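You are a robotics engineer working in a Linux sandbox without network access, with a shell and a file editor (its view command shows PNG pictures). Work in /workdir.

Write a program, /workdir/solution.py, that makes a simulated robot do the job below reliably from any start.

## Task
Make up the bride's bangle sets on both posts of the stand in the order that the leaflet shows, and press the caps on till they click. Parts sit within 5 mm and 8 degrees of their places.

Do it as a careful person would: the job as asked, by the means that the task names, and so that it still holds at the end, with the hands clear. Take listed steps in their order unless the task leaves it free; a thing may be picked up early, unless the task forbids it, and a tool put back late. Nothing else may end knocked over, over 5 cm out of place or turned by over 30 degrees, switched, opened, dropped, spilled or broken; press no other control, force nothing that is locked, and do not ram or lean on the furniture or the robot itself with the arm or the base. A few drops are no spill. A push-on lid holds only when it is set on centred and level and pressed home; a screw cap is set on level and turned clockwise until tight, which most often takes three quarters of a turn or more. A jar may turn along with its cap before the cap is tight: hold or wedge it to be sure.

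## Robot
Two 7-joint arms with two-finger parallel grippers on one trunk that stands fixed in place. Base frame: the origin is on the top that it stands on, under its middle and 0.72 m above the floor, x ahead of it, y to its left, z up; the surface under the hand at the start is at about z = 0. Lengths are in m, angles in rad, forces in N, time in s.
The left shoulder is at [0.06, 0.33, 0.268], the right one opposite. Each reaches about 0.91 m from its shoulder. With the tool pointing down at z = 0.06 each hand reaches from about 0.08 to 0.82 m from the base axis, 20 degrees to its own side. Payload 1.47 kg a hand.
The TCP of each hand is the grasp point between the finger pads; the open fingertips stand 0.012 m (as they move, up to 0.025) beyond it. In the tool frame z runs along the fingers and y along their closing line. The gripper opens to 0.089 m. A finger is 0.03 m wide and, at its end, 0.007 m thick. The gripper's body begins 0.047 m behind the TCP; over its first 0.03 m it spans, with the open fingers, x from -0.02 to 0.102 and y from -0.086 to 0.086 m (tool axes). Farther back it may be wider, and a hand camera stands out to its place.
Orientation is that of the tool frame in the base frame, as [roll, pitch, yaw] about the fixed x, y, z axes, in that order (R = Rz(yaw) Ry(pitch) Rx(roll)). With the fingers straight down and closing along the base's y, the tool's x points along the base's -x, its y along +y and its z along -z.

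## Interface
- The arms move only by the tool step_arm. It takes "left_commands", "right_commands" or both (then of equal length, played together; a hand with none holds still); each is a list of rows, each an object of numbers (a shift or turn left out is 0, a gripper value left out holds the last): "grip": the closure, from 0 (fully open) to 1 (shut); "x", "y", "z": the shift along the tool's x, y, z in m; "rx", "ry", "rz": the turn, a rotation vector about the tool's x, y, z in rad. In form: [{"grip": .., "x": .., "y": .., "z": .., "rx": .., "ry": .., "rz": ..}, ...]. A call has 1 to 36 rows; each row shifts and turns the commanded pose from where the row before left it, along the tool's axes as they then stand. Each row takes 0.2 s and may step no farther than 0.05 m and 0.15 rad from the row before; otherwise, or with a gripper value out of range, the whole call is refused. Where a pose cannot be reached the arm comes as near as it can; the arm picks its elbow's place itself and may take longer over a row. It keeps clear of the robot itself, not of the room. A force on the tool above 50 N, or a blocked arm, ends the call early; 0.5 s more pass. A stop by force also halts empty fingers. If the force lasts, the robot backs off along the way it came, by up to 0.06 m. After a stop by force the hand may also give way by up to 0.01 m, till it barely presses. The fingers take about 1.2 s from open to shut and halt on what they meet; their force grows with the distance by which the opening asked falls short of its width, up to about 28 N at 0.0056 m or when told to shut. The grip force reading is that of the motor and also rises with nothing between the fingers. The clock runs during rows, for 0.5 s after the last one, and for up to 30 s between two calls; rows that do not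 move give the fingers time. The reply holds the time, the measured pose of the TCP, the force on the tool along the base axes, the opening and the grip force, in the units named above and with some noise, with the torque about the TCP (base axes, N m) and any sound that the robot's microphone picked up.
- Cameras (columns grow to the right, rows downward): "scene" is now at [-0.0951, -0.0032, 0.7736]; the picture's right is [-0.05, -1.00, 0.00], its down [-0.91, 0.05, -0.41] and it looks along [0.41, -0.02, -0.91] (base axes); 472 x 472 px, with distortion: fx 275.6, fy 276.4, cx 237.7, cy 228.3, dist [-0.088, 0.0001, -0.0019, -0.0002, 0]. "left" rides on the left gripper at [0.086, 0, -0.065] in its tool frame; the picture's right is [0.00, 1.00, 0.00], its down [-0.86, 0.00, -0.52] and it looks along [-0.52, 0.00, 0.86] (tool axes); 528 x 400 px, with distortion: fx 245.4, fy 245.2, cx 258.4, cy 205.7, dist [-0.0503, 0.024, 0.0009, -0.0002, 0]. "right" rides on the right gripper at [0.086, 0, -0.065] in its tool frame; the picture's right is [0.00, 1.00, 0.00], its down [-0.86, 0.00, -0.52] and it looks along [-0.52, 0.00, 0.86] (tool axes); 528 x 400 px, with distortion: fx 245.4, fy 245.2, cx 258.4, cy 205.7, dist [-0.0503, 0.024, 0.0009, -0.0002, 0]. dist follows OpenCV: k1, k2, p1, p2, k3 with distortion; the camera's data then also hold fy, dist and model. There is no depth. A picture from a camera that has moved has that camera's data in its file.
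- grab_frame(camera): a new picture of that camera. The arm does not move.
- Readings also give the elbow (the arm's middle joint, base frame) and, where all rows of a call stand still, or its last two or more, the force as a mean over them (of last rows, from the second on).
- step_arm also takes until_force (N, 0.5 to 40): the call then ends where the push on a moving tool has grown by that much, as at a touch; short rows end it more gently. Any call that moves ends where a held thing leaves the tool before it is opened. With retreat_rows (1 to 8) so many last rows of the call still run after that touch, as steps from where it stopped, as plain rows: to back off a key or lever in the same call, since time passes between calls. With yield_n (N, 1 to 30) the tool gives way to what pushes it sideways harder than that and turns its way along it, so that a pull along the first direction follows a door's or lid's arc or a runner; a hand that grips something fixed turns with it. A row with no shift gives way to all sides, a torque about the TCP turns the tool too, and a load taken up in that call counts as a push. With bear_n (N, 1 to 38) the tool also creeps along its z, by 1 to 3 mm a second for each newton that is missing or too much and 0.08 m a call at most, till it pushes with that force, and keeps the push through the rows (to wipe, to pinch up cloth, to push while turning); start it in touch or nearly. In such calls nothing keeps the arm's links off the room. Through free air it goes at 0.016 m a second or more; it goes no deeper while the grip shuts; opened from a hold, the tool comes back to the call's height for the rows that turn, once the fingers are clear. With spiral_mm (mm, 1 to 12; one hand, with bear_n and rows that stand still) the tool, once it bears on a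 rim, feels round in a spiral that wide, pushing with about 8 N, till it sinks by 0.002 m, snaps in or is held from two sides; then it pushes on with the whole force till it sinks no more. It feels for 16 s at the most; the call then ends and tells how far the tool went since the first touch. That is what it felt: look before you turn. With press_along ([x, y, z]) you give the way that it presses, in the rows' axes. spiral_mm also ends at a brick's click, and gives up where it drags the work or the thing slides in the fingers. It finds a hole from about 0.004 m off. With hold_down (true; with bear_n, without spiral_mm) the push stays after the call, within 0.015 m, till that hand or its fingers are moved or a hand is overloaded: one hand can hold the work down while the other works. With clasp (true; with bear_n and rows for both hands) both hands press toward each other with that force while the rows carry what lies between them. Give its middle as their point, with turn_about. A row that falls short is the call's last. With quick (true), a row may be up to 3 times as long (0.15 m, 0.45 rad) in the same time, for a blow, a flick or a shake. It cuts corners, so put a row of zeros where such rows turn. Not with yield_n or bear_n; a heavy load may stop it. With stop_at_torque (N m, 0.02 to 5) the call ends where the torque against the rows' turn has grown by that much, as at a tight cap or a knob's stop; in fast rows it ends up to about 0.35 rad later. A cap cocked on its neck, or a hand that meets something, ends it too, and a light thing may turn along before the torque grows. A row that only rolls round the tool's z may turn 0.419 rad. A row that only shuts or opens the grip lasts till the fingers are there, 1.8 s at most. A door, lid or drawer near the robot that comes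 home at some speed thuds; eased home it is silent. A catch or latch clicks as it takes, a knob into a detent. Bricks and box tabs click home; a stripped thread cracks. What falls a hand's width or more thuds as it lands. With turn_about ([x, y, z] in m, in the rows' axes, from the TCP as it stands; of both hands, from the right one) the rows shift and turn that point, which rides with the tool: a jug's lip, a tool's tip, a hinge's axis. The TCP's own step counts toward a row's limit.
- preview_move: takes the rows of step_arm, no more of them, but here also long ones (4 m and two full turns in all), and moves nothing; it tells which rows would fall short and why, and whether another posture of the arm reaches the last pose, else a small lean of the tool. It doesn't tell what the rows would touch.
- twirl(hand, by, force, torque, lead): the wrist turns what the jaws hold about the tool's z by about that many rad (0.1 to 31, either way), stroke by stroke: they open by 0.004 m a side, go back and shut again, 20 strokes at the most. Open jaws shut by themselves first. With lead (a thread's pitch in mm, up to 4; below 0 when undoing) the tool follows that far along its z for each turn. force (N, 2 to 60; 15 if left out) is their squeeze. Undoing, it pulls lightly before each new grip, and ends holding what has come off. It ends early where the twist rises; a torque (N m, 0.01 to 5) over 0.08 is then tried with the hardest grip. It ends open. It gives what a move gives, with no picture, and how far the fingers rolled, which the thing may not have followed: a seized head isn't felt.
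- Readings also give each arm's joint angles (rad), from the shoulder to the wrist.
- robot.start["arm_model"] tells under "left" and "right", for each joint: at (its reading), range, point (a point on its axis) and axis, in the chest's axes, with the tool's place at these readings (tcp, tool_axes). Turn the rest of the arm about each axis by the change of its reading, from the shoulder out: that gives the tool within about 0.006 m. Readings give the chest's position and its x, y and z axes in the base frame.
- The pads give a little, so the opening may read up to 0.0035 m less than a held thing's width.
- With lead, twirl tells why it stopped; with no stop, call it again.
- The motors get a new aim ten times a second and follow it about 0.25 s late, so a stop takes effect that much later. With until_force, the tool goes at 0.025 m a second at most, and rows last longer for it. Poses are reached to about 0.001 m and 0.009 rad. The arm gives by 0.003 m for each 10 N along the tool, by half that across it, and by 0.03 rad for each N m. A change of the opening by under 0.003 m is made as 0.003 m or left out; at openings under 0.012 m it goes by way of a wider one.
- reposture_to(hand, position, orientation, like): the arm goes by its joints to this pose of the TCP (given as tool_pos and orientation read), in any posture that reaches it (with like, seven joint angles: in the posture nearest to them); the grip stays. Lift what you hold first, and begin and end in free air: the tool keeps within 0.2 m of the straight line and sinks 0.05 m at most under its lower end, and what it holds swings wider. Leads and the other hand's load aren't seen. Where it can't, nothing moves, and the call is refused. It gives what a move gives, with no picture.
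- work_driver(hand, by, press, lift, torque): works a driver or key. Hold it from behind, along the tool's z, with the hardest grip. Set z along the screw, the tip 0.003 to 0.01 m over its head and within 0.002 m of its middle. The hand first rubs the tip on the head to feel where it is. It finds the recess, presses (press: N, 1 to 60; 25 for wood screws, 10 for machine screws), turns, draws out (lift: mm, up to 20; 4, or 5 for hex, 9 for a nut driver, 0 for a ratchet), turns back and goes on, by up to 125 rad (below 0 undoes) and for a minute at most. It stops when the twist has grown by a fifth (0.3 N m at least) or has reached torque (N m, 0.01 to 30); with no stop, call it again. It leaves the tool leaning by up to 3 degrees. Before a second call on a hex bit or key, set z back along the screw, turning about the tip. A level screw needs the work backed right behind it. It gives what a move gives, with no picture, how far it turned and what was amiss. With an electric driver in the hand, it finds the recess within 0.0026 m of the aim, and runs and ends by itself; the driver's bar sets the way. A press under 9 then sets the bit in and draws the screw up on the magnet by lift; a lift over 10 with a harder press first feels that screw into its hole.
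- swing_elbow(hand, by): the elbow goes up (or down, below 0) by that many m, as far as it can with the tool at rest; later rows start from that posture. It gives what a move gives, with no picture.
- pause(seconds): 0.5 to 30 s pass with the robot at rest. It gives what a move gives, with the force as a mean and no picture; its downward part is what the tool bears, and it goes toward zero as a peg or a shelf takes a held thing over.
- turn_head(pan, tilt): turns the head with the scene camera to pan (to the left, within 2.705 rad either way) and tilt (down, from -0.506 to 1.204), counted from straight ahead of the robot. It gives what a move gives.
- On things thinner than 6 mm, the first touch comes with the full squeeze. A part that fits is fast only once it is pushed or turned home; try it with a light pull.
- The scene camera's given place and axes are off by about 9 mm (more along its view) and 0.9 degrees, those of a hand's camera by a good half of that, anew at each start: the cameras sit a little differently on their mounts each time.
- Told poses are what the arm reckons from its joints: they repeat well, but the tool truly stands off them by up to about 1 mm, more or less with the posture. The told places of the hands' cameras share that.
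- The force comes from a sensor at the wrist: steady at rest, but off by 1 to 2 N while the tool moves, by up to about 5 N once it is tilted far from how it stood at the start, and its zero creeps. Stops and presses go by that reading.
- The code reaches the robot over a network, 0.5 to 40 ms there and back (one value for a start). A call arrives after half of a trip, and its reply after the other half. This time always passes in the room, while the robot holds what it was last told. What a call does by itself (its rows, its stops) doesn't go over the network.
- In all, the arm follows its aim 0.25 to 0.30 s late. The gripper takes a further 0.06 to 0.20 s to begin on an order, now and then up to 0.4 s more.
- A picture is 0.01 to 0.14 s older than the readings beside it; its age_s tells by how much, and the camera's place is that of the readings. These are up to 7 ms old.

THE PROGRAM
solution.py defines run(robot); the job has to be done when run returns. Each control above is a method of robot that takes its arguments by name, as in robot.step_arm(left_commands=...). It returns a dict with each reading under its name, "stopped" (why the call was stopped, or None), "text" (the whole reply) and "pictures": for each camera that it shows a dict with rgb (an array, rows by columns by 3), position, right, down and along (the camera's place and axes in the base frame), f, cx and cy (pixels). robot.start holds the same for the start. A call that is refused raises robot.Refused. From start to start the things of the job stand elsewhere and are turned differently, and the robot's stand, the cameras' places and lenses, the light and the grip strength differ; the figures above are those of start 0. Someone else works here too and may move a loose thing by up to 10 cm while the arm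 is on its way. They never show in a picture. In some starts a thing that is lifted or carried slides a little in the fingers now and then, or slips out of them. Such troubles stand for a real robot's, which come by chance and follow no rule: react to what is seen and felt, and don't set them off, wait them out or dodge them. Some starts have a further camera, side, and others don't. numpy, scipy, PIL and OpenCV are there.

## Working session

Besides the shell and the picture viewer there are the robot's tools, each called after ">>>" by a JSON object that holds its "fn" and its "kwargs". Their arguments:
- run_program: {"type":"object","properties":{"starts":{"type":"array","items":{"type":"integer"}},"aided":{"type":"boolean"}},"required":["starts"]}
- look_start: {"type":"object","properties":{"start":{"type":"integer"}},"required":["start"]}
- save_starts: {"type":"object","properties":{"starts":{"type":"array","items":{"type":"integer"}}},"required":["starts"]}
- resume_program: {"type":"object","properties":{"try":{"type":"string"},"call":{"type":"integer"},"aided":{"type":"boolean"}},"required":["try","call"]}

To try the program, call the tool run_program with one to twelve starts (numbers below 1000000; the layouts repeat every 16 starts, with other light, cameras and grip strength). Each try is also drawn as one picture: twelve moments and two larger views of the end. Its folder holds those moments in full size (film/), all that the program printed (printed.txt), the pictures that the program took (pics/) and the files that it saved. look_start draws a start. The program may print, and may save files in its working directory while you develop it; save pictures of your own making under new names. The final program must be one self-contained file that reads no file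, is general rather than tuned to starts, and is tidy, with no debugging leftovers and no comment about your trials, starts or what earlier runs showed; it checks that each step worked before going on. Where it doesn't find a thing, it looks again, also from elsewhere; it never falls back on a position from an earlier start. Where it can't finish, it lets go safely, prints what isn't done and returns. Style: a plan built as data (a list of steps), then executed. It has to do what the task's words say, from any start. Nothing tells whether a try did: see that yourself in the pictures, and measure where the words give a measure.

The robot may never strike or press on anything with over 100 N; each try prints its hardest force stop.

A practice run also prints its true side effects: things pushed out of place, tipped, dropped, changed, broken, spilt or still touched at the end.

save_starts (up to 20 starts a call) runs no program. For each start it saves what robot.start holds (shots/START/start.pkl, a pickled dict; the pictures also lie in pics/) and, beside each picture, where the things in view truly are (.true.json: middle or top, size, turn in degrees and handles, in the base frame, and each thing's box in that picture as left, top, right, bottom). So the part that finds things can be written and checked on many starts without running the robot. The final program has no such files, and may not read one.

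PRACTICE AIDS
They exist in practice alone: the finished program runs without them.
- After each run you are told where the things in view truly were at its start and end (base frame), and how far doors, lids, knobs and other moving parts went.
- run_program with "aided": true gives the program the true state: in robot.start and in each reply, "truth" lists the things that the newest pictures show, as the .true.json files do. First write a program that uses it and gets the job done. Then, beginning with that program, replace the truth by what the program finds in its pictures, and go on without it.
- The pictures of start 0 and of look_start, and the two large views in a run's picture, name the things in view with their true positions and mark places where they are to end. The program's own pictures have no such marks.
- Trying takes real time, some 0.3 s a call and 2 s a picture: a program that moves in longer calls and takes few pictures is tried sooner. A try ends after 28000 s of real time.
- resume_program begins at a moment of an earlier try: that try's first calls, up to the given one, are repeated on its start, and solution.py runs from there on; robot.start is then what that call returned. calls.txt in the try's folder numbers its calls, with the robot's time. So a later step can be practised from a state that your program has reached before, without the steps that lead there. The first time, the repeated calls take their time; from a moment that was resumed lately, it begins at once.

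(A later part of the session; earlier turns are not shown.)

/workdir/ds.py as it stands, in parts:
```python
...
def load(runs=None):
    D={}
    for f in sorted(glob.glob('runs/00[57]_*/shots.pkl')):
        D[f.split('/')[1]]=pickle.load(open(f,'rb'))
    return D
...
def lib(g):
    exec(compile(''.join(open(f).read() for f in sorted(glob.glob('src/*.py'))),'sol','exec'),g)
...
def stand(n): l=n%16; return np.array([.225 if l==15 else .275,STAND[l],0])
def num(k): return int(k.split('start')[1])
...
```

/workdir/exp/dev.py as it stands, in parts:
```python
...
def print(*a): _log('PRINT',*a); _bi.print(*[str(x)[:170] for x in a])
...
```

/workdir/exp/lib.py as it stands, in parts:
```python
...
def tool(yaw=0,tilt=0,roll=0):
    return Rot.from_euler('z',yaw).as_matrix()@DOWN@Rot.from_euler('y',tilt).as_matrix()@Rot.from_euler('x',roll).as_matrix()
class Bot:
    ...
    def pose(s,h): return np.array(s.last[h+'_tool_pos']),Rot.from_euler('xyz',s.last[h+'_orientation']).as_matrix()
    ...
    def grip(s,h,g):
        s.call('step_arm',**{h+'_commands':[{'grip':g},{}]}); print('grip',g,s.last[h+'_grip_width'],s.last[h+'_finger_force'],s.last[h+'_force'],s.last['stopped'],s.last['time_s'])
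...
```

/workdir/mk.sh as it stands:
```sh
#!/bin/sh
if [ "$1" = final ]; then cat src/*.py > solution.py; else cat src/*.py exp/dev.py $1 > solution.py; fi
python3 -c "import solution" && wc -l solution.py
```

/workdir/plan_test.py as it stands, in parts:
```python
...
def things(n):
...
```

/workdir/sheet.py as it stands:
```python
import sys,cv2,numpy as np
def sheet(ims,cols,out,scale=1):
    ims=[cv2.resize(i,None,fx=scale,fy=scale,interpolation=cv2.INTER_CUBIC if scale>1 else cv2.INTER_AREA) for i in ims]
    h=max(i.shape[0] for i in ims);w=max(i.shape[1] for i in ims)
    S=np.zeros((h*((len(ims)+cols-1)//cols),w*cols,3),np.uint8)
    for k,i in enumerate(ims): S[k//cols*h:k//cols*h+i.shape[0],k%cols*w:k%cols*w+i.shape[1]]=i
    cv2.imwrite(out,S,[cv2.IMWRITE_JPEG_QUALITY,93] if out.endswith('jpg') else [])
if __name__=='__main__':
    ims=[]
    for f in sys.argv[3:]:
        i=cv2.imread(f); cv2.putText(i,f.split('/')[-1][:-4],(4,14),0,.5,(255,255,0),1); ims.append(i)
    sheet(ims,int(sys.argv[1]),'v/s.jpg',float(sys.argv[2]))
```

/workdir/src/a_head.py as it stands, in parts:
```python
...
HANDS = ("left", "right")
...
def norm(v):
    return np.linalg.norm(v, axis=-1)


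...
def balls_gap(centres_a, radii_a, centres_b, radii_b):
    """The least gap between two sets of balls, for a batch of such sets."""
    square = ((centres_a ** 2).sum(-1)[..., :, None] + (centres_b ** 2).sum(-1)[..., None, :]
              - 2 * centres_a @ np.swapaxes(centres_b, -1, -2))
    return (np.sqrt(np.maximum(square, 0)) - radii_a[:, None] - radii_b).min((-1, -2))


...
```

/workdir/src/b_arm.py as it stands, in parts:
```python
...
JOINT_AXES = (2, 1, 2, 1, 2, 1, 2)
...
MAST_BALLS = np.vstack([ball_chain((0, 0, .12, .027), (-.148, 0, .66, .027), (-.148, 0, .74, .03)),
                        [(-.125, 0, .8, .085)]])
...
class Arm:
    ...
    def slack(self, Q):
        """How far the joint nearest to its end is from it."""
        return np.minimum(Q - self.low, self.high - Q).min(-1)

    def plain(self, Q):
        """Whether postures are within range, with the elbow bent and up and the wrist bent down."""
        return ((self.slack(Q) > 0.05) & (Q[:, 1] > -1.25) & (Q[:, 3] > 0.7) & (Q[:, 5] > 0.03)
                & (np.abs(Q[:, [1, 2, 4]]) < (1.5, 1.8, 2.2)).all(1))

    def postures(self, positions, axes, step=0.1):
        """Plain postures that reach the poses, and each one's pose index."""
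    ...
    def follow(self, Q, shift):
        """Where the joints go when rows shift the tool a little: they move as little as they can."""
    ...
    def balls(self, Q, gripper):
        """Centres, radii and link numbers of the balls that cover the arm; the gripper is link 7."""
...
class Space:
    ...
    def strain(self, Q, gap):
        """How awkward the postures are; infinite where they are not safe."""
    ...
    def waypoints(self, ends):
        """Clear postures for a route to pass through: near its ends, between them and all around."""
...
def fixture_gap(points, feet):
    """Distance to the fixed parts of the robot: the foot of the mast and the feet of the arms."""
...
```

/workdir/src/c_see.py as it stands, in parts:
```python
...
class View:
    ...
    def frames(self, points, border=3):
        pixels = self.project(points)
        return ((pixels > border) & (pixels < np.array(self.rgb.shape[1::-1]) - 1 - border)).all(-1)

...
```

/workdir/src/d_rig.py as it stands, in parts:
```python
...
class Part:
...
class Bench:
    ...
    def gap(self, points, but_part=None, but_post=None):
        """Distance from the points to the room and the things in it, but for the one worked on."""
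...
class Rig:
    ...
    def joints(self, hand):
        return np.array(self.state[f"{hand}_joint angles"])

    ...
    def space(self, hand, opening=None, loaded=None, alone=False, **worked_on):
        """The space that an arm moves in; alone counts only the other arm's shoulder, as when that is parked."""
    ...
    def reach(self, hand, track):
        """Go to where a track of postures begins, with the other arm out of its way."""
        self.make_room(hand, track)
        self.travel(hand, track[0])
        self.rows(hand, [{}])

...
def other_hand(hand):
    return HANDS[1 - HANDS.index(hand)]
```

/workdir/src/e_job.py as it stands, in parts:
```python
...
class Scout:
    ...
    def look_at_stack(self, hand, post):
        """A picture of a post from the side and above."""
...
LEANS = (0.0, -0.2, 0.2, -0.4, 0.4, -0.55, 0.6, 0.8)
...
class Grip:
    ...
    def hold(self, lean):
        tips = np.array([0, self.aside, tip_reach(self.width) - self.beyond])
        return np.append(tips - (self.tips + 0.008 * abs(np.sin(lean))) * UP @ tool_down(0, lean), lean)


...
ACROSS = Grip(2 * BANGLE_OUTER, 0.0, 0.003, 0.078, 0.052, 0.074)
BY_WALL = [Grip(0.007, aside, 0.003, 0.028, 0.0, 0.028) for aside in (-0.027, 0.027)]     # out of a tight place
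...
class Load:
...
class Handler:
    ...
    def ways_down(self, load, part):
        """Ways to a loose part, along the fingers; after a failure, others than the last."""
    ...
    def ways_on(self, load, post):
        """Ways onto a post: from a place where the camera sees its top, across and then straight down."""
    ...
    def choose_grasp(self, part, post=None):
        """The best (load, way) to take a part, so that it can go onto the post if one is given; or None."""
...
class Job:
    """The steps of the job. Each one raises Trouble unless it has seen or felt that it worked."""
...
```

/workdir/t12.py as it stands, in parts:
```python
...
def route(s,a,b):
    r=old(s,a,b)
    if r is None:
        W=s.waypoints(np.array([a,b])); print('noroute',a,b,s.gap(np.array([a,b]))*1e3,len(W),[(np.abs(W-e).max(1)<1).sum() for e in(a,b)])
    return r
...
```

View /workdir/v/s.jpg

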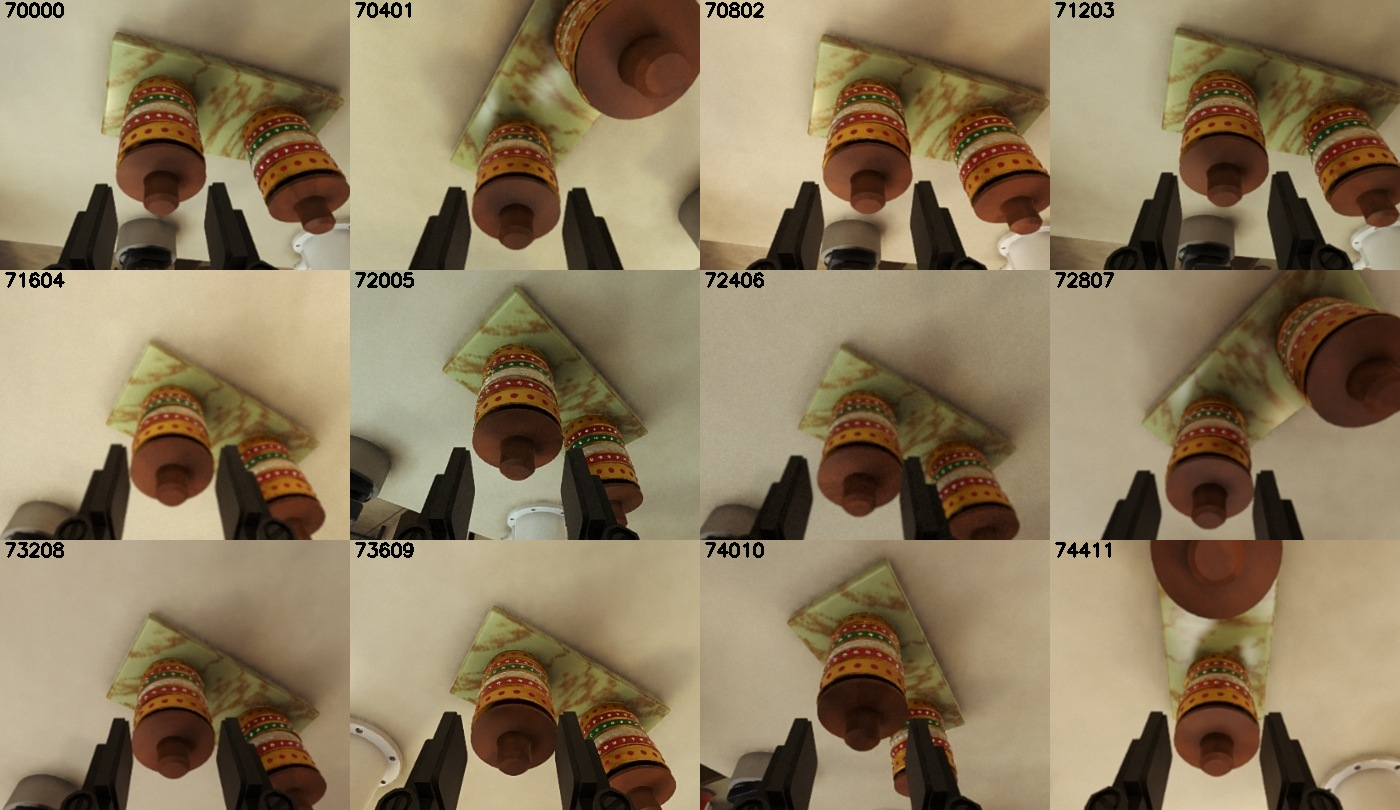

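```bash
cd /workdir && cp -r src src_045 && cat ds.py; cat exp/drops.py; cat plan_test.py; sed -n 128,200p runs/045_start74411/calls.txt | cut -c1-150 | awk '{printf "%s | ", $0} END {print ""}' | cut -c1-2500; ./mk.sh
```

```text
import pickle,glob,numpy as np,cv2
from sheet import sheet
def load(runs=None):
    D={}
    for f in sorted(glob.glob('runs/00[57]_*/shots.pkl')):
        D[f.split('/')[1]]=pickle.load(open(f,'rb'))
    return D
def bgr(s): return np.ascontiguousarray(s['pic']['rgb'][:,:,::-1])
def lib(g):
    exec(compile(''.join(open(f).read() for f in sorted(glob.glob('src/*.py'))),'sol','exec'),g)
STAND={0:-.015,1:-.015,2:-.015,3:-.015,13:-.015,4:-.115,5:-.115,6:-.115,8:-.115,12:-.115,10:.085,11:.085,14:.085,7:-.615,9:-.515,15:-.465}
def stand(n): l=n%16; return np.array([.225 if l==15 else .275,STAND[l],0])
def num(k): return int(k.split('start')[1])
np.set_printoptions(precision=2,suppress=True,linewidth=170)
def crop(g,view,kind,foot,axis=None,size=260,text='',pad=1.5,draw=True):
    axis=g['UP'] if axis is None else axis
    out=g['spokes'](axis,40); P=[]
    for r,h,side in g['rims'](kind):
        p=foot+h*axis+r*out; f=((view.eye-p)*out).sum(-1)*side>=0; P.append(view.project(p[f]))
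    P=np.vstack(P); c=(P.min(0)+P.max(0))/2; w=(P.max(0)-P.min(0)).max()*pad; z=size/w
    M=np.array([[z,0,size/2-c[0]*z],[0,z,size/2-c[1]*z]])
    im=cv2.warpAffine(view.rgb[:,:,::-1].astype(np.uint8),M,(size,size),flags=cv2.INTER_CUBIC)
    if draw:
      for p in P: cv2.circle(im,tuple(np.round((M[:,:2]@p+M[:,2])*16).astype(int).tolist()),12,(255,255,0),-1,cv2.LINE_AA,4)
    cv2.putText(im,text,(2,12),0,.42,(0,0,0),3);cv2.putText(im,text,(2,12),0,.42,(255,255,255),1); return im
def load2(run):
    S=pickle.load(open(f'runs/{run}/shots.pkl','rb')); F=[f for f in sorted(glob.glob(f'runs/{run}/pics/*.png'),key=lambda f:int(f.split('/')[-1].split('_')[0])) if not f.split('/')[-1].startswith('000')]
    if len(F)==len(S)+1 and int(run[:3]) in (35,37): F=F[1:]
    assert len(F)==len(S),(len(F),len(S))
    for s,f in zip(S,F): s['pic']['rgb']=cv2.imread(f)[:,:,::-1]; s['file']=f
    return S

_lu=Handler.line_up; _seen=set(); _rng=[]
def _line_up(H,post):
    rig,b,load=H.rig,H.bench,H.load; h=load.hand; key=(post,len(b.stacks[post]))
    if not _rng: _rng.append(np.random.default_rng(int(abs(rig.mounts['right'][0])*1e7)))
    if key not in _seen:
        _seen.add(key)
        if _rng[0].random()<.6:
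            f=_rng[0].choice([0,0.1,.25,.4,.65,.75,.85,.9])
            rig.reach(h,H.ways_on(load,post)[0][2]); p=rig.pose(h)[0]; d=(b.posts[post]-H.held_pose()[0])*(1,1,0)
            rig.move(h,p+f*d); rig.grip(h,load.grip.loose); rig.rise(h,.2); rig.grip(h,load.grip.tight)
            rig.look(h)
            _log('DROP',load.kind,key,f,[(t['name'],(np.array(t['centre'])-b.posts.mean(0)).round(3).tolist(),t['tilt']) for t in _shots[-1]['truth'] or [] if ('bangle' in t['name'] or 'cap' in t['name']) and 'stand' not in t['name'] and (3<t['tilt']<177 or t['centre'][2]>.015 and norm((b.posts-t['centre'])[:,:2]).min()>.005 or 'cap' in t['name'] and t['tilt']>3)])
    return _lu(H,post)
Handler.line_up=_line_up
from ds import *
import json,sys,time,glob
from multiprocessing import Pool
lib(globals())
def things(n):
    T=[]
    for m in (n,n+16):
      for f in glob.glob(f'shots/{m}/pics/*.true.json'):
        j=json.load(open(f)); j=j if isinstance(j,list) else j.get('things',j)
        T+=j
    P=[]
    for t in T:
        if t['name'] in('kara bangle','lac bangle','pearl bangle','post cap') and all(norm(p.foot[:2]-t['centre'][:2])>.02 for p in P):
            P.append(Part(Counter({dict(k='gold',l='red',p='pearl')[t['name'][0]] if 'cap' not in t['name'] else 'cap':1}),at_height(t['centre'],0)))
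    lf=[t for t in T if t['name']=='leaflet' and abs(t['centre'][1]-stand(n)[1])<.3]
    return P,(np.array([lf[0]['centre'][0]-.097,lf[0]['centre'][1],np.radians(lf[0]['yaw']+90)]) if lf else stand(n)+(.24,0,0))
EXTRA={2:[(.096,-.432)],6:[(.095,-.436)],11:[(.126,.513)]}
def one(n):
    class R: start=pickle.load(open(f'shots/{n}/start.pkl','rb'))
    job=Job(R); rig=job.rig; b=job.bench; H=job.handler; rig.state=dict(rig.state)
    b.middle=stand(n); b.posts=b.middle+np.array([[0,-.058,0],[0,.058,0]]); b.parts,b.leaflet=things(n)
    for e in EXTRA.get(n,[]):
        if all(norm(p.foot[:2]-e)>.02 for p in b.parts): b.parts.append(Part(Counter(red=1),at_height(e,0)))
    rig.mounts=dict.fromkeys(['right'] if n in(7,9,15) else HANDS,0); out=[]; N=[0]
    def setq(h,q):
        N[0]+=1; rig.state[h+'_joint angles']=q; (p,),(A,)=rig.arms[h].tool(q[None]); rig.state[h+'_tool_pos']=p; rig.state[h+'_orientation']=Rotation.from_matrix(A).as_euler('xyz')
    rig.reposture=setq; rig.rows=lambda *a,**k:None; rig.look=lambda h:None; job.scout.sight_post=lambda *a:True
    t0=time.time(); k0=len(b.parts)
    for k,p in enumerate(list(b.parts)):
        post=k%2
        for t in range(8):
            g=H.choose_grasp(p,post)
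            if not g: out.append(f'NOGRASP {p.kind} {p.foot[:2]} relay={bool(H.choose_grasp(p))}'); break
            load,way=g; h=load.hand; p.failures+=1; st='pick'
            try:
                rig.loaded[h]=False; rig.state[h+'_grip_width']=load.grip.wide; rig.reach(h,way[2])
                g2=rig.space(h,but_part=p).gap(way[2]).min()
                if way[0]>2 or abs(load.hold[3])>.3 or g2<.003: out.append(f'({p.foot[0]:.2f},{p.foot[1]:.2f}) {h[0]} {load.hold[3]} c{way[0]:.1f} g{g2*1e3:.0f}'+(str(way[2][[0,-1]]) if way[0]>3 else ''))
                rig.loaded[h]=True; rig.state[h+'_grip_width']=load.grip.width; st='carry'
                w=H.ways_on(load,post)[0]; rig.reach(h,w[2]); rig.loaded[h]=False; st='look'; job.scout.look_at_stack(h,post); b.parts.remove(p); break
            except Trouble as e: out.append(f'TROUBLE {st} {p.foot[:2]} {str(e)[-10:]}')
    return f'{n}: {k0} parts {N[0]} moves {time.time()-t0:.0f}s '+'; '.join(out)
if __name__=='__main__':
    for r in Pool(2).map(one,[int(a) for a in sys.argv[1:]] or range(16)): print(r)
128 169.7 s step_arm | 129 171.3 s step_arm | 130 172.8 s step_arm | 131 175.2 s reposture_to | 132 176.8 s step_arm | 133 176.8 s grab_frame | 134 178.3 s step_arm | 135 179.2 s step_arm | 136 183.4 s step_arm | 137 184.6 s step_arm | 138 185.7 s step_arm | 139 186.8 s reposture_to | 140 187.6 s step_arm | 141 187.6 s grab_frame | 142 188.9 s step_arm | 143 191.6 s reposture_to | 144 192.9 s step_arm | 145 195.0 s reposture_to | 146 195.8 s step_arm | 147 195.8 s grab_frame | 148 197.4 s step_arm | 149 199.6 s step_arm | 150 201.1 s step_arm | 151 202.7 s step_arm | 152 205.4 s reposture_to | 153 206.9 s step_arm | 154 206.9 s grab_frame | 155 208.5 s step_arm | 156 209.4 s step_arm | 157 213.6 s step_arm | 158 214.8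 s step_arm | 159 215.9 s step_arm | 160 216.8 s reposture_to | 161 217.6 s step_arm | 162 217.6 s grab_frame | 163 218.9 s step_arm | 164 224.0 s reposture_to | 165 225.9 s reposture_to | 166 228.5 s reposture_to | 167 229.7 s reposture_to | 168 230.9 s reposture_to | 169 233.0 s reposture_to | 170 233.7 s step_arm | 171 233.7 s grab_frame | 172 235.3 s step_arm | 173 237.5 s step_arm | 174 239.0 s step_arm | 175 240.6 s step_arm | 176 272.6 s reposture_to | 177 274.4 s reposture_to | 178 275.2 s step_arm | 179 275.2 s grab_frame | 180 276.7 s step_arm | 181 277.6 s step_arm | 182 281.8 s step_arm | 183 283.1 s step_arm | 184 284.3 s step_arm | 185 298.2 s reposture_to | 186 301.1 s reposture_to | 187 301.9 s step_arm | 188 301.9 s grab_frame | 189 304.0 s reposture_to | 190 306.3 s reposture_to | 191 307.1 s step_arm | 192 307.1 s grab_frame | 193 309.4 s reposture_to | 194 311.2 s reposture_to | 195 311.9 s step_arm | 196 311.9 s grab_frame | 197 343.7 s reposture_to | 198 346.0 s reposture_to | 199 346.7 s step_arm | 200 346.7 s grab_frame | 
1769 solution.py
```

>>> {"fn": "run_program", "kwargs": {"starts": [74411]}}

```text
start 74411: the program ran to its end; ended at 282 s after 211 calls; force stops 0; side effects: bridal banglea is still touched; picture: runs/046_start74411/film.png
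truly, at the start (base frame, m): kara bangle middle [0.076, 0.159, 0.008], turned 95.0 degrees; kara bangle middle [0.55, -0.195, 0.008], turned 126.0 degrees; lac bangle middle [0.164, -0.033, 0.006], turned 27.0 degrees; lac bangle middle [0.425, 0.482, 0.006], turned -176.0 degrees; lac bangle middle [0.233, -0.352, 0.006], turned 31.0 degrees; lac bangle middle [0.204, 0.267, 0.006], turned 141.0 degrees; pearl bangle middle [0.018, -0.105, 0.006], turned -30.0 degrees; pearl bangle middle [0.392, 0.091, 0.006], turned -115.0 degrees; lac bangle middle [0.321, -0.212, 0.006], turned -85.0 degrees; kara bangle middle [0.397, 0.381, 0.008], turned -23.0 degrees; kara bangle middle [0.172, 0.085, 0.008], turned -103.0 degrees; post cap middle [0.411, 0.215, 0.013], turned 86.0 degrees; post cap middle [0.309, -0.088, 0.013], turned -82.0 degrees; leaflet middle [0.616, 0.131, 0.133], turned -93.0 degrees; bridal bangle stand middle [0.275, 0.085, 0.057], turned -90.0 degrees; candle middle [0.385, 0.645, 0.039], turned 180.0 degrees
truly, at the end (base frame, m): kara bangle middle [0.275, 0.142, 0.028], turned 125.0 degrees; kara bangle middle [0.55, -0.195, 0.008], turned 126.0 degrees; lac bangle middle [0.275, 0.027, 0.042], turned 59.0 degrees; lac bangle middle [0.275, 0.143, 0.054], turned 105.0 degrees; lac bangle middle [0.274, 0.027, 0.054], turned 156.0 degrees; pearl bangle middle [0.019, -0.103, 0.145], turned -30.0 degrees; pearl bangle middle [0.275, 0.027, 0.066], turned -70.0 degrees; lac bangle middle [0.274, 0.143, 0.042], turned -42.0 degrees; kara bangle middle [0.397, 0.381, 0.008], turned -23.0 degrees; kara bangle middle [0.274, 0.027, 0.028], turned -151.0 degrees; post cap middle [0.309, -0.088, 0.013], turned -82.0 degrees; bridal bangle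 stand middle [0.275, 0.085, 0.057], turned -90.0 degrees
The leaflet shows, from the bottom up: gold, red, green, pearl, red, gold
thread bangle 4 onto the left post: no clear route for the left arm
thread bangle 4 onto the left post: no clear route for the left arm
thread bangle 4 onto the left post: no clear route for the left arm
thread bangle 4 onto the left post: no clear route for the left arm
thread bangle 4 onto the left post: no clear route for the left arm
thread bangle 4 onto the left post: no clear route for the left arm
thread bangle 4 onto the left post: no clear route for the left arm
thread bangle 4 onto the left post: no clear route for the left arm
thread bangle 4 onto the left post: no clear route for the left arm
thread bangle 4 onto the left post: no clear route for the left arm
put down what is held: no clear route for the left arm
put down what is held: no clear route for the left arm
put down what is held: no clear route for the left arm
Not done: thread bangle 4 onto the left post; thread bangle 5 onto the right post; thread bangle 5 onto the left post; thread bangle 6 onto the right post; thread bangle
```

```bash
cd /workdir && ls runs/046_start74411; grep -n "choose_grasp\|PRINT\|HOP left" runs/046_start74411/log.txt | tail -32 | cut -c1-190; cat > t50.py <<'E'
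from ds import *
import sys,time
lib(globals())
def setup(f,n):
    D=pickle.load(open(f,'rb'))
    class R: start=pickle.load(open(f'shots/{n%16}/start.pkl','rb'))
    job=Job(R); rig=job.rig; b=job.bench; rig.state=D['state']; rig.loaded=D['loaded']
    for k,v in D['bench'].items(): setattr(b,k,[Part(Counter({a:1}),c) for a,c in v] if k=='parts' else v)
    return job,D
def parts(sp,Q):
    centres, radii, link = sp.arm.balls(Q, sp.gripper)
    o={}
    o['self1']=balls_gap(centres[:,link>=5],radii[link>=5],centres[:,link<=2],radii[link<=2])
    m=(link>=3)&(link<=5); o['self2']=balls_gap(centres[:,link==7],radii[link==7],centres[:,m],radii[m])+.01
    o['fix']=(fixture_gap(centres[:, link>=4], sp.feet) - radii[link>=4]).min(1)
    o['room']=(sp.room_gap(centres[:, link>=2]) - radii[link>=2]).min(1)
    o['mast']=balls_gap(centres, radii, MAST_BALLS[:, :3], MAST_BALLS[:, 3])
    o['other']=balls_gap(centres, radii, *sp.other_arm)-.03
    return {k:(v*1e3).round() for k,v in o.items()}
if __name__=='__main__':
  for f in sorted(glob.glob('runs/046_start74411/noroute*.pkl'))[:3]:
    job,D=setup(f,74411); rig=job.rig; h=D['h']; sp=rig.space(h); q0=rig.joints(h)
    print(f,h,q0,D['q'],rig.joints(other_hand(h)),rig.pose(h)[0],rig.pose(h)[1][:,2],rig.pose(h)[1][:,0],rig.pose(other_hand(h))[0])
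    print(parts(sp,np.array([q0,D['q']])))
    print(parts(sp,np.linspace(q0,D['q'],14)))
    t=time.time(); print(sp.route(q0,D['q']),time.time()-t, len(sp.waypoints(np.array([q0,D['q']]))))
E
python3 t50.py
```

```text
calls.txt
film
film.png
log.txt
noroute282.pkl
pics
printed.txt
shots.pkl
solution.py
75:  69.7   54 HOP left 1 77 [-0.1  -0.52  0.28  2.42 -0.01  1.3   1.02]
76:  72.4   55 HOP left 3 47 [ 0.89 -0.42  0.49  2.2   0.2   1.32  1.29]
80:  77.1   59 HOP left 2 47 [-0.19 -0.36  0.    2.21 -0.    1.3  -0.19]
84:  77.8   60 choose_grasp gold [0.1721 0.0844 0.    ] 0 ('right', 0.0, 0.0, 0.3)
112: 104.5   82 choose_grasp gold [0.0765 0.1592 0.    ] 1 ('left', 0.0, -0.2, 1.5)
115: 111.5   85 HOP left 1 65 [ 0.93 -0.82  0.39  2.82  0.32  1.32  0.01]
124: 120.3   92 HOP left 3 17 [ 0.56 -0.59  0.15  2.72  0.12  1.21  0.1 ]
135: 132.1  101 HOP left 4 38 [ 0.51 -0.3   0.16  2.5   0.08  1.13  0.09]
140: 132.9  103 choose_grasp red [ 0.1655 -0.0322  0.    ] 0 ('right', 0.0, 0.0, 0.5)
142: 136.7  105 HOP left 2 42 [ 0.02 -0.38 -0.01  1.98 -0.    1.54  0.01]
168: 160.9  124 choose_grasp red [ 0.3232 -0.2128  0.    ] 1 ('right', 0.0, 0.0, 0.1)
195: 186.8  147 choose_grasp green [0.2051 0.267  0.    ] 0 ('right', 0.0, 0.0, 0.9)
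222: 211.7  172 choose_grasp green [ 0.2355 -0.3521  0.    ] 1 ('right', 0.0, -0.2, 1.2)
249: 237.8  195 choose_grasp pearl [0.3935 0.0922 0.    ] 0 ('right', 0.0, 0.0, 0.1)
251: 240.4  197 HOP left 2 45 [-0.4  -0.38  0.    1.99  0.    1.54  0.  ]
277: 262.5  219 choose_grasp pearl [ 0.0195 -0.1046  0.    ] 1 ('left', 0.0, 0.0, 4.0)
280: 270.4  225 HOP left 3 75 [ 1.14 -0.56  0.26  2.37  0.    1.33 -0.71]
281: 272.6  226 HOP left 1 7 [ 0.18 -0.03  1.49  2.28  0.04  0.88 -0.2 ]
291: 282.3  237 PRINT thread bangle 4 onto the left post: no clear route for the left arm
292: 282.3  238 PRINT thread bangle 4 onto the left post: no clear route for the left arm
293: 282.3  239 PRINT thread bangle 4 onto the left post: no clear route for the left arm
294: 282.3  240 PRINT thread bangle 4 onto the left post: no clear route for the left arm
295: 282.3  241 PRINT thread bangle 4 onto the left post: no clear route for the left arm
296: 282.3  242 PRINT thread bangle 4 onto the left post: no clear route for the left arm
297: 282.3  244 PRINT thread bangle 4 onto the left post: no clear route for the left arm
298: 282.3  245 PRINT thread bangle 4 onto the left post: no clear route for the left arm
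299: 282.3  246 PRINT thread bangle 4 onto the left post: no clear route for the left arm
300: 282.3  247 PRINT thread bangle 4 onto the left post: no clear route for the left arm
301: 282.3  248 PRINT put down what is held: no clear route for the left arm
302: 282.3  249 PRINT put down what is held: no clear route for the left arm
303: 282.3  250 PRINT put down what is held: no clear route for the left arm
304: 282.3  250 PRINT Not done: thread bangle 4 onto the left post; thread bangle 5 onto the right post; thread bangle 5 onto the left post; thread bangle 6 onto the right post; thread bangl
runs/046_start74411/noroute282.pkl left [-0.09  0.17  1.78  2.27 -0.22  0.91  0.  ] [ 1.36 -0.6  -0.07  2.77 -0.05  0.97 -2.08] [-0.6  -0.44  0.45  1.98  0.19  1.56 -0.19] [ 0.02 -0.1   0.16] [ 0. -0. -1.] [-0.26 -0.97  0.  ] [ 0.42 -0.33  0.38]
{'self1': array([128., 117.]), 'self2': array([82., 77.]), 'fix': array([34., 42.]), 'room': array([217.,  86.]), 'mast': array([40., 68.]), 'other': array([ 26., 176.])}
{'self1': array([128., 120., 113., 109., 107., 106., 108., 111., 115., 119., 125., 126., 124., 117.]), 'self2': array([82., 84., 85., 87., 88., 86., 84., 83., 81., 80., 79., 78., 78., 77.]), 'fix': array([ 34.,   1.,  -5., -16., -14.,  -2.,  17.,  22.,  31.,  44.,  57.,  57.,  50.,  42.]), 'room': array([217., 185., 155., 130., 111.,  98.,  82.,  68.,  59.,  56.,  58.,  64.,  74.,  86.]), 'mast': array([40., 18., -1., -5.,  4., 25., 33., 26., 24., 25., 32., 42., 54., 68.]), 'other': array([ 26.,  26.,  29.,  36.,  44.,  54.,  66.,  79.,  95., 113., 132., 153., 167., 176.])}
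None 0.7781436443328857 217
```

View /workdir/runs/046_start74411/film.png

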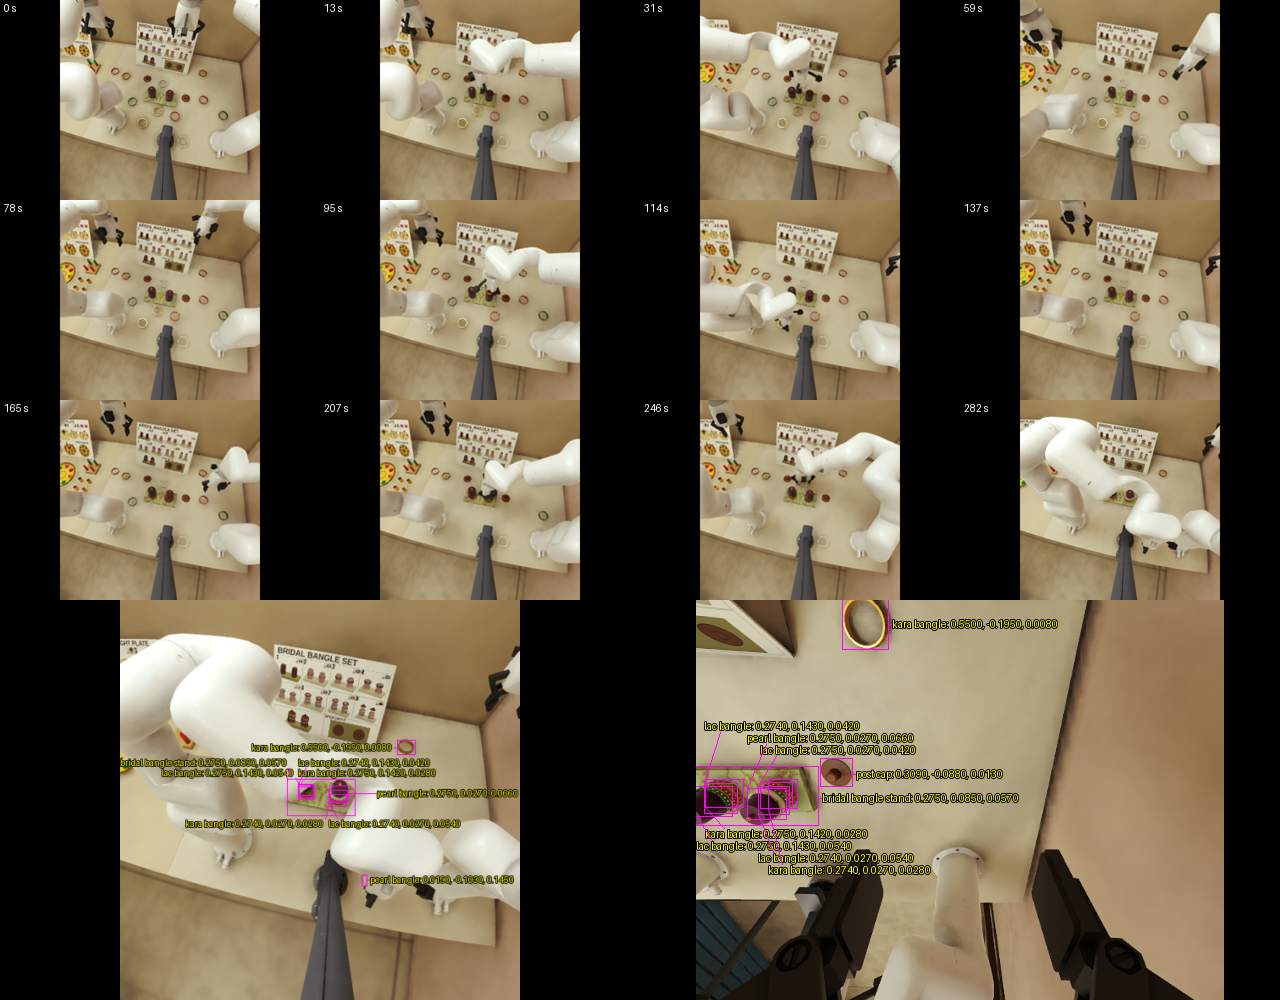

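```bash
cd /workdir && cat > t51.py <<'E'
from t50 import *
job,D=setup('runs/046_start74411/noroute282.pkl',74411); rig=job.rig; h=D['h']; sp=rig.space(h); q0=rig.joints(h); ends=np.array([q0,D['q']])
W=sp.waypoints(ends); d=np.abs(W-q0).max(1); print(np.sort(d)[:10]); print(sp.arm.low,sp.arm.high)
rng=np.random.default_rng(0); near=np.repeat(ends[:1],50,0); sh=rng.uniform((-.03,-.03,0),(.03,.03,.05),(50,3))
for _ in range(4): near=sp.arm.follow(near,sh)
g=sp.gap(near); print((g>.015).sum(),sp.arm.plain(near).sum(),np.sort(sp.strain(near,g))[:10],sp.strain(ends,sp.gap(ends)))
t=time.time()
for _ in range(20): sp.gap(np.linspace(*ends,20))
print((time.time()-t)/20); t=time.time()
for _ in range(3): sp.gap(np.linspace(*ends,500))
print((time.time()-t)/3)
p=Part(Counter(pearl=1),np.array([.0195,-.1046,0])); H=job.handler
for hh in HANDS:
  for g in [ACROSS]+BY_WALL: print(hh,g.aside,[(l,round(float(w[0][0]),1)) for l in LEANS for w in [H.ways_down(Load(hh,'pearl',g,g.hold(l)),p)] if w])
E
python3 t51.py; ls runs/*/noroute* | wc -l; grep -h HOP runs/04[0-6]*/log.txt runs/03[3-9]*/log.txt | awk '{print $5}' | sort -n | awk '{a[NR]=$1} END {print NR, a[int(NR/2)], a[int(NR*.99)], a[NR-5], a[NR]}'; grep -h REPOSTURE runs/04[0-6]*/log.txt runs/03[3-9]*/log.txt | cut -c1-330 | tail -8
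```

```text
[1.11 1.23 1.24 1.24 1.45 1.5  1.5  1.51 1.53 1.53]
[-3.05 -2.02 -3.05 -0.05 -3.05 -1.66 -3.05] [3.05 2.06 3.05 3.16 3.05 3.11 3.05]
7 14 [inf inf inf inf inf inf inf inf inf inf] [2.76 0.22]
0.002484548091888428
0.05471102396647135
left 0.0 [(0.0, 3.7), (-0.55, 7.0), (0.6, 7.1), (0.8, 2.6)]
left -0.027 [(0.0, 4.4), (-0.2, 3.6), (0.2, 3.8), (-0.4, 4.1), (0.4, 4.6), (-0.55, 1.3), (0.6, 2.8), (0.8, 2.3)]
left 0.027 [(0.0, 3.6), (-0.2, 3.3), (-0.4, 4.0), (0.4, 4.2), (-0.55, 3.0), (0.6, 1.3), (0.8, 0.7)]
right 0.0 [(0.0, 5.8), (-0.55, 5.0)]
right -0.027 [(0.0, 4.0), (-0.2, 5.1), (0.2, 4.1), (-0.4, 4.6), (0.4, 2.8), (-0.55, 2.1), (0.6, 1.7), (0.8, 4.0)]
right 0.027 [(-0.2, 3.7), (-0.4, 2.5), (0.4, 5.1), (-0.55, 2.0), (0.6, 2.5), (0.8, 2.0)]
7
2768 2 17 23 33
```

```bash
cd /workdir && cat > mkroutes.py <<'E'
# hard route problems: to and from parts in tight places, with elbow drift
from plan_test import *
import copy
def drift(arm,q,rng,amount):
    p,R=arm.tool(q[None]); Q,_=arm.postures(p,R,step=.02) 
    out=q
    for _ in range(int(abs(amount)/.05)):
        fr=arm.frames(out[None]); sp=np.stack([s*f[1][0,:,a] for s,a,f in zip(arm.sign,JOINT_AXES,fr)]); J=np.hstack([np.cross(sp,fr[-1][0]-np.vstack([f[0] for f in fr[:7]])),sp]).T
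        n=np.linalg.svd(J)[2][-1]; n=n*np.sign(n[2])*np.sign(amount); out=out+.05*n/np.abs(n).max()
    return out
def one(a):
    n,seed=a; rng=np.random.default_rng(seed)
    class R: start=pickle.load(open(f'shots/{n}/start.pkl','rb'))
    job=Job(R); rig=job.rig; b=job.bench; H=job.handler; rig.state={k:v for k,v in rig.state.items() if k not in('pictures','truth','text')}
    b.middle=stand(n); b.posts=b.middle+np.array([[0,-.058,0],[0,.058,0]]); _,b.leaflet=things(n)
    rig.mounts=dict.fromkeys(['right'] if n in(7,9,15) else HANDS,0); P=[]
    def setq(h,q):
        rig.state[h+'_joint angles']=q; (p,),(A,)=rig.arms[h].tool(q[None]); rig.state[h+'_tool_pos']=p; rig.state[h+'_orientation']=Rotation.from_matrix(A).as_euler('xyz')
    def travel(h,q):
        P.append(dict(n=n,tag=tag[0],h=h,q=q,state=copy.deepcopy(rig.state),loaded=dict(rig.loaded),bench=dict(middle=b.middle,posts=b.posts,leaflet=b.leaflet,parts=[],stacks=([],[])))); setq(h,q)
    rig.travel=travel; rig.rows=lambda *a,**k:None; rig.look=lambda h:None; job.scout.sight_post=lambda *a:True; tag=['']
    for k in range(14):
        while True:
            f=np.array([rng.uniform(-.02,.3),b.middle[1]+rng.uniform(-.5,.5),0])
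            if b.gap(f[None])[0]>.04 and .04<fixture_gap(f[None],rig.feet)[0]<.15: break
        p=Part(Counter({rng.choice(['red','red','cap']).item():1}),f,failures=int(rng.integers(0,3))); b.parts=[p]; post=k%2
        g=H.choose_grasp(p,post) or H.choose_grasp(p)
        if not g: continue
        load,way=g; h=load.hand; tag[0]='to %.2f %.2f c%.1f l%.1f'%(*f[:2],way[0],load.hold[3])
        rig.loaded[h]=False; rig.state[h+'_grip_width']=load.grip.wide; rig.reach(h,way[2])
        rig.loaded[h]=True; rig.state[h+'_grip_width']=load.grip.width; b.parts=[]
        for s in (1,.5,0):
            q=drift(rig.arms[h],way[2][0],rng,s*rng.uniform(-.35,.35))
            if rig.space(h).gap(q[None])[0]>-.003 and rig.arms[h].slack(q)>0.02: break
        setq(h,q); w=H.ways_on(load,post); tag[0]='from'+tag[0][2:]
        if not w: w=H.ways_on(Load(h,'red',ACROSS,ACROSS.hold(0)),post)
        if w: rig.reach(h,w[0][2])
        rig.loaded[h]=False
        if w: tag[0]='look'; job.scout.look_at_stack(h,post)
    return P
if __name__=='__main__':
    P=sum(Pool(2).map(one,[(n,100*s+n) for s in range(3) for n in (0,4,7,9,10,11,15,8)]),[]); pickle.dump(P,open('routes.pkl','wb')); print(len(P))
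E
cat > rbench.py <<'E'
from t50 import *
from multiprocessing import Pool
P=[p for p in pickle.load(open('routes.pkl','rb')) if p['tag']!='look']
for f in sorted(glob.glob('runs/*/noroute*.pkl')): P.append(dict(pickle.load(open(f,'rb')),n=num(f.split('/')[1]),tag=f[5:]))
S={}
def mk(i):
    D=P[i]; n=D['n']%16
    if n not in S: S[n]=pickle.load(open(f'shots/{n}/start.pkl','rb'))
    class R: start=S[n]
    job=Job(R); rig=job.rig; b=job.bench; rig.state=D['state']; rig.loaded=D['loaded']
    for k,v in D['bench'].items(): setattr(b,k,[Part(Counter({a:1}),c) for a,c in v] if k=='parts' else v)
    return rig,D['h'],D['q']
def one(i):
    rig,h,q=mk(i); sp=rig.space(h); t=time.process_time(); r=sp.route(rig.joints(h),q); t=time.process_time()-t
    C=[rig.joints(h)]+(r or [])
    return i,r and len(r),t,sp.gap(np.array([rig.joints(h),q]))*1e3,sum(norm(b-a) for a,b in zip(C,C[1:]))
if __name__=='__main__':
    R=Pool(2).map(one,range(len(P)),4); ok=[r for r in R if r[1]]
    print(len(R),'fail',len(R)-len(ok),'hops',sorted(Counter(r[1] for r in ok).items()),'len %.2f t mean %.2f max %.1f'%(np.mean([r[4] for r in ok]),np.mean([r[2] for r in R]),max(r[2] for r in R)))
    for r in [r for r in R if not r[1]][:int(sys.argv[1]) if len(sys.argv)>1 else 40]: print(r[0],P[r[0]]['n'],P[r[0]]['h'],P[r[0]]['tag'],r[3].round(),'%.1f'%r[2])
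E
export OMP_NUM_THREADS=1 OPENBLAS_NUM_THREADS=1; time python3 mkroutes.py
```

```text
1161
real	2m21.290s
user	3m58.887s
sys	0m1.807s
```

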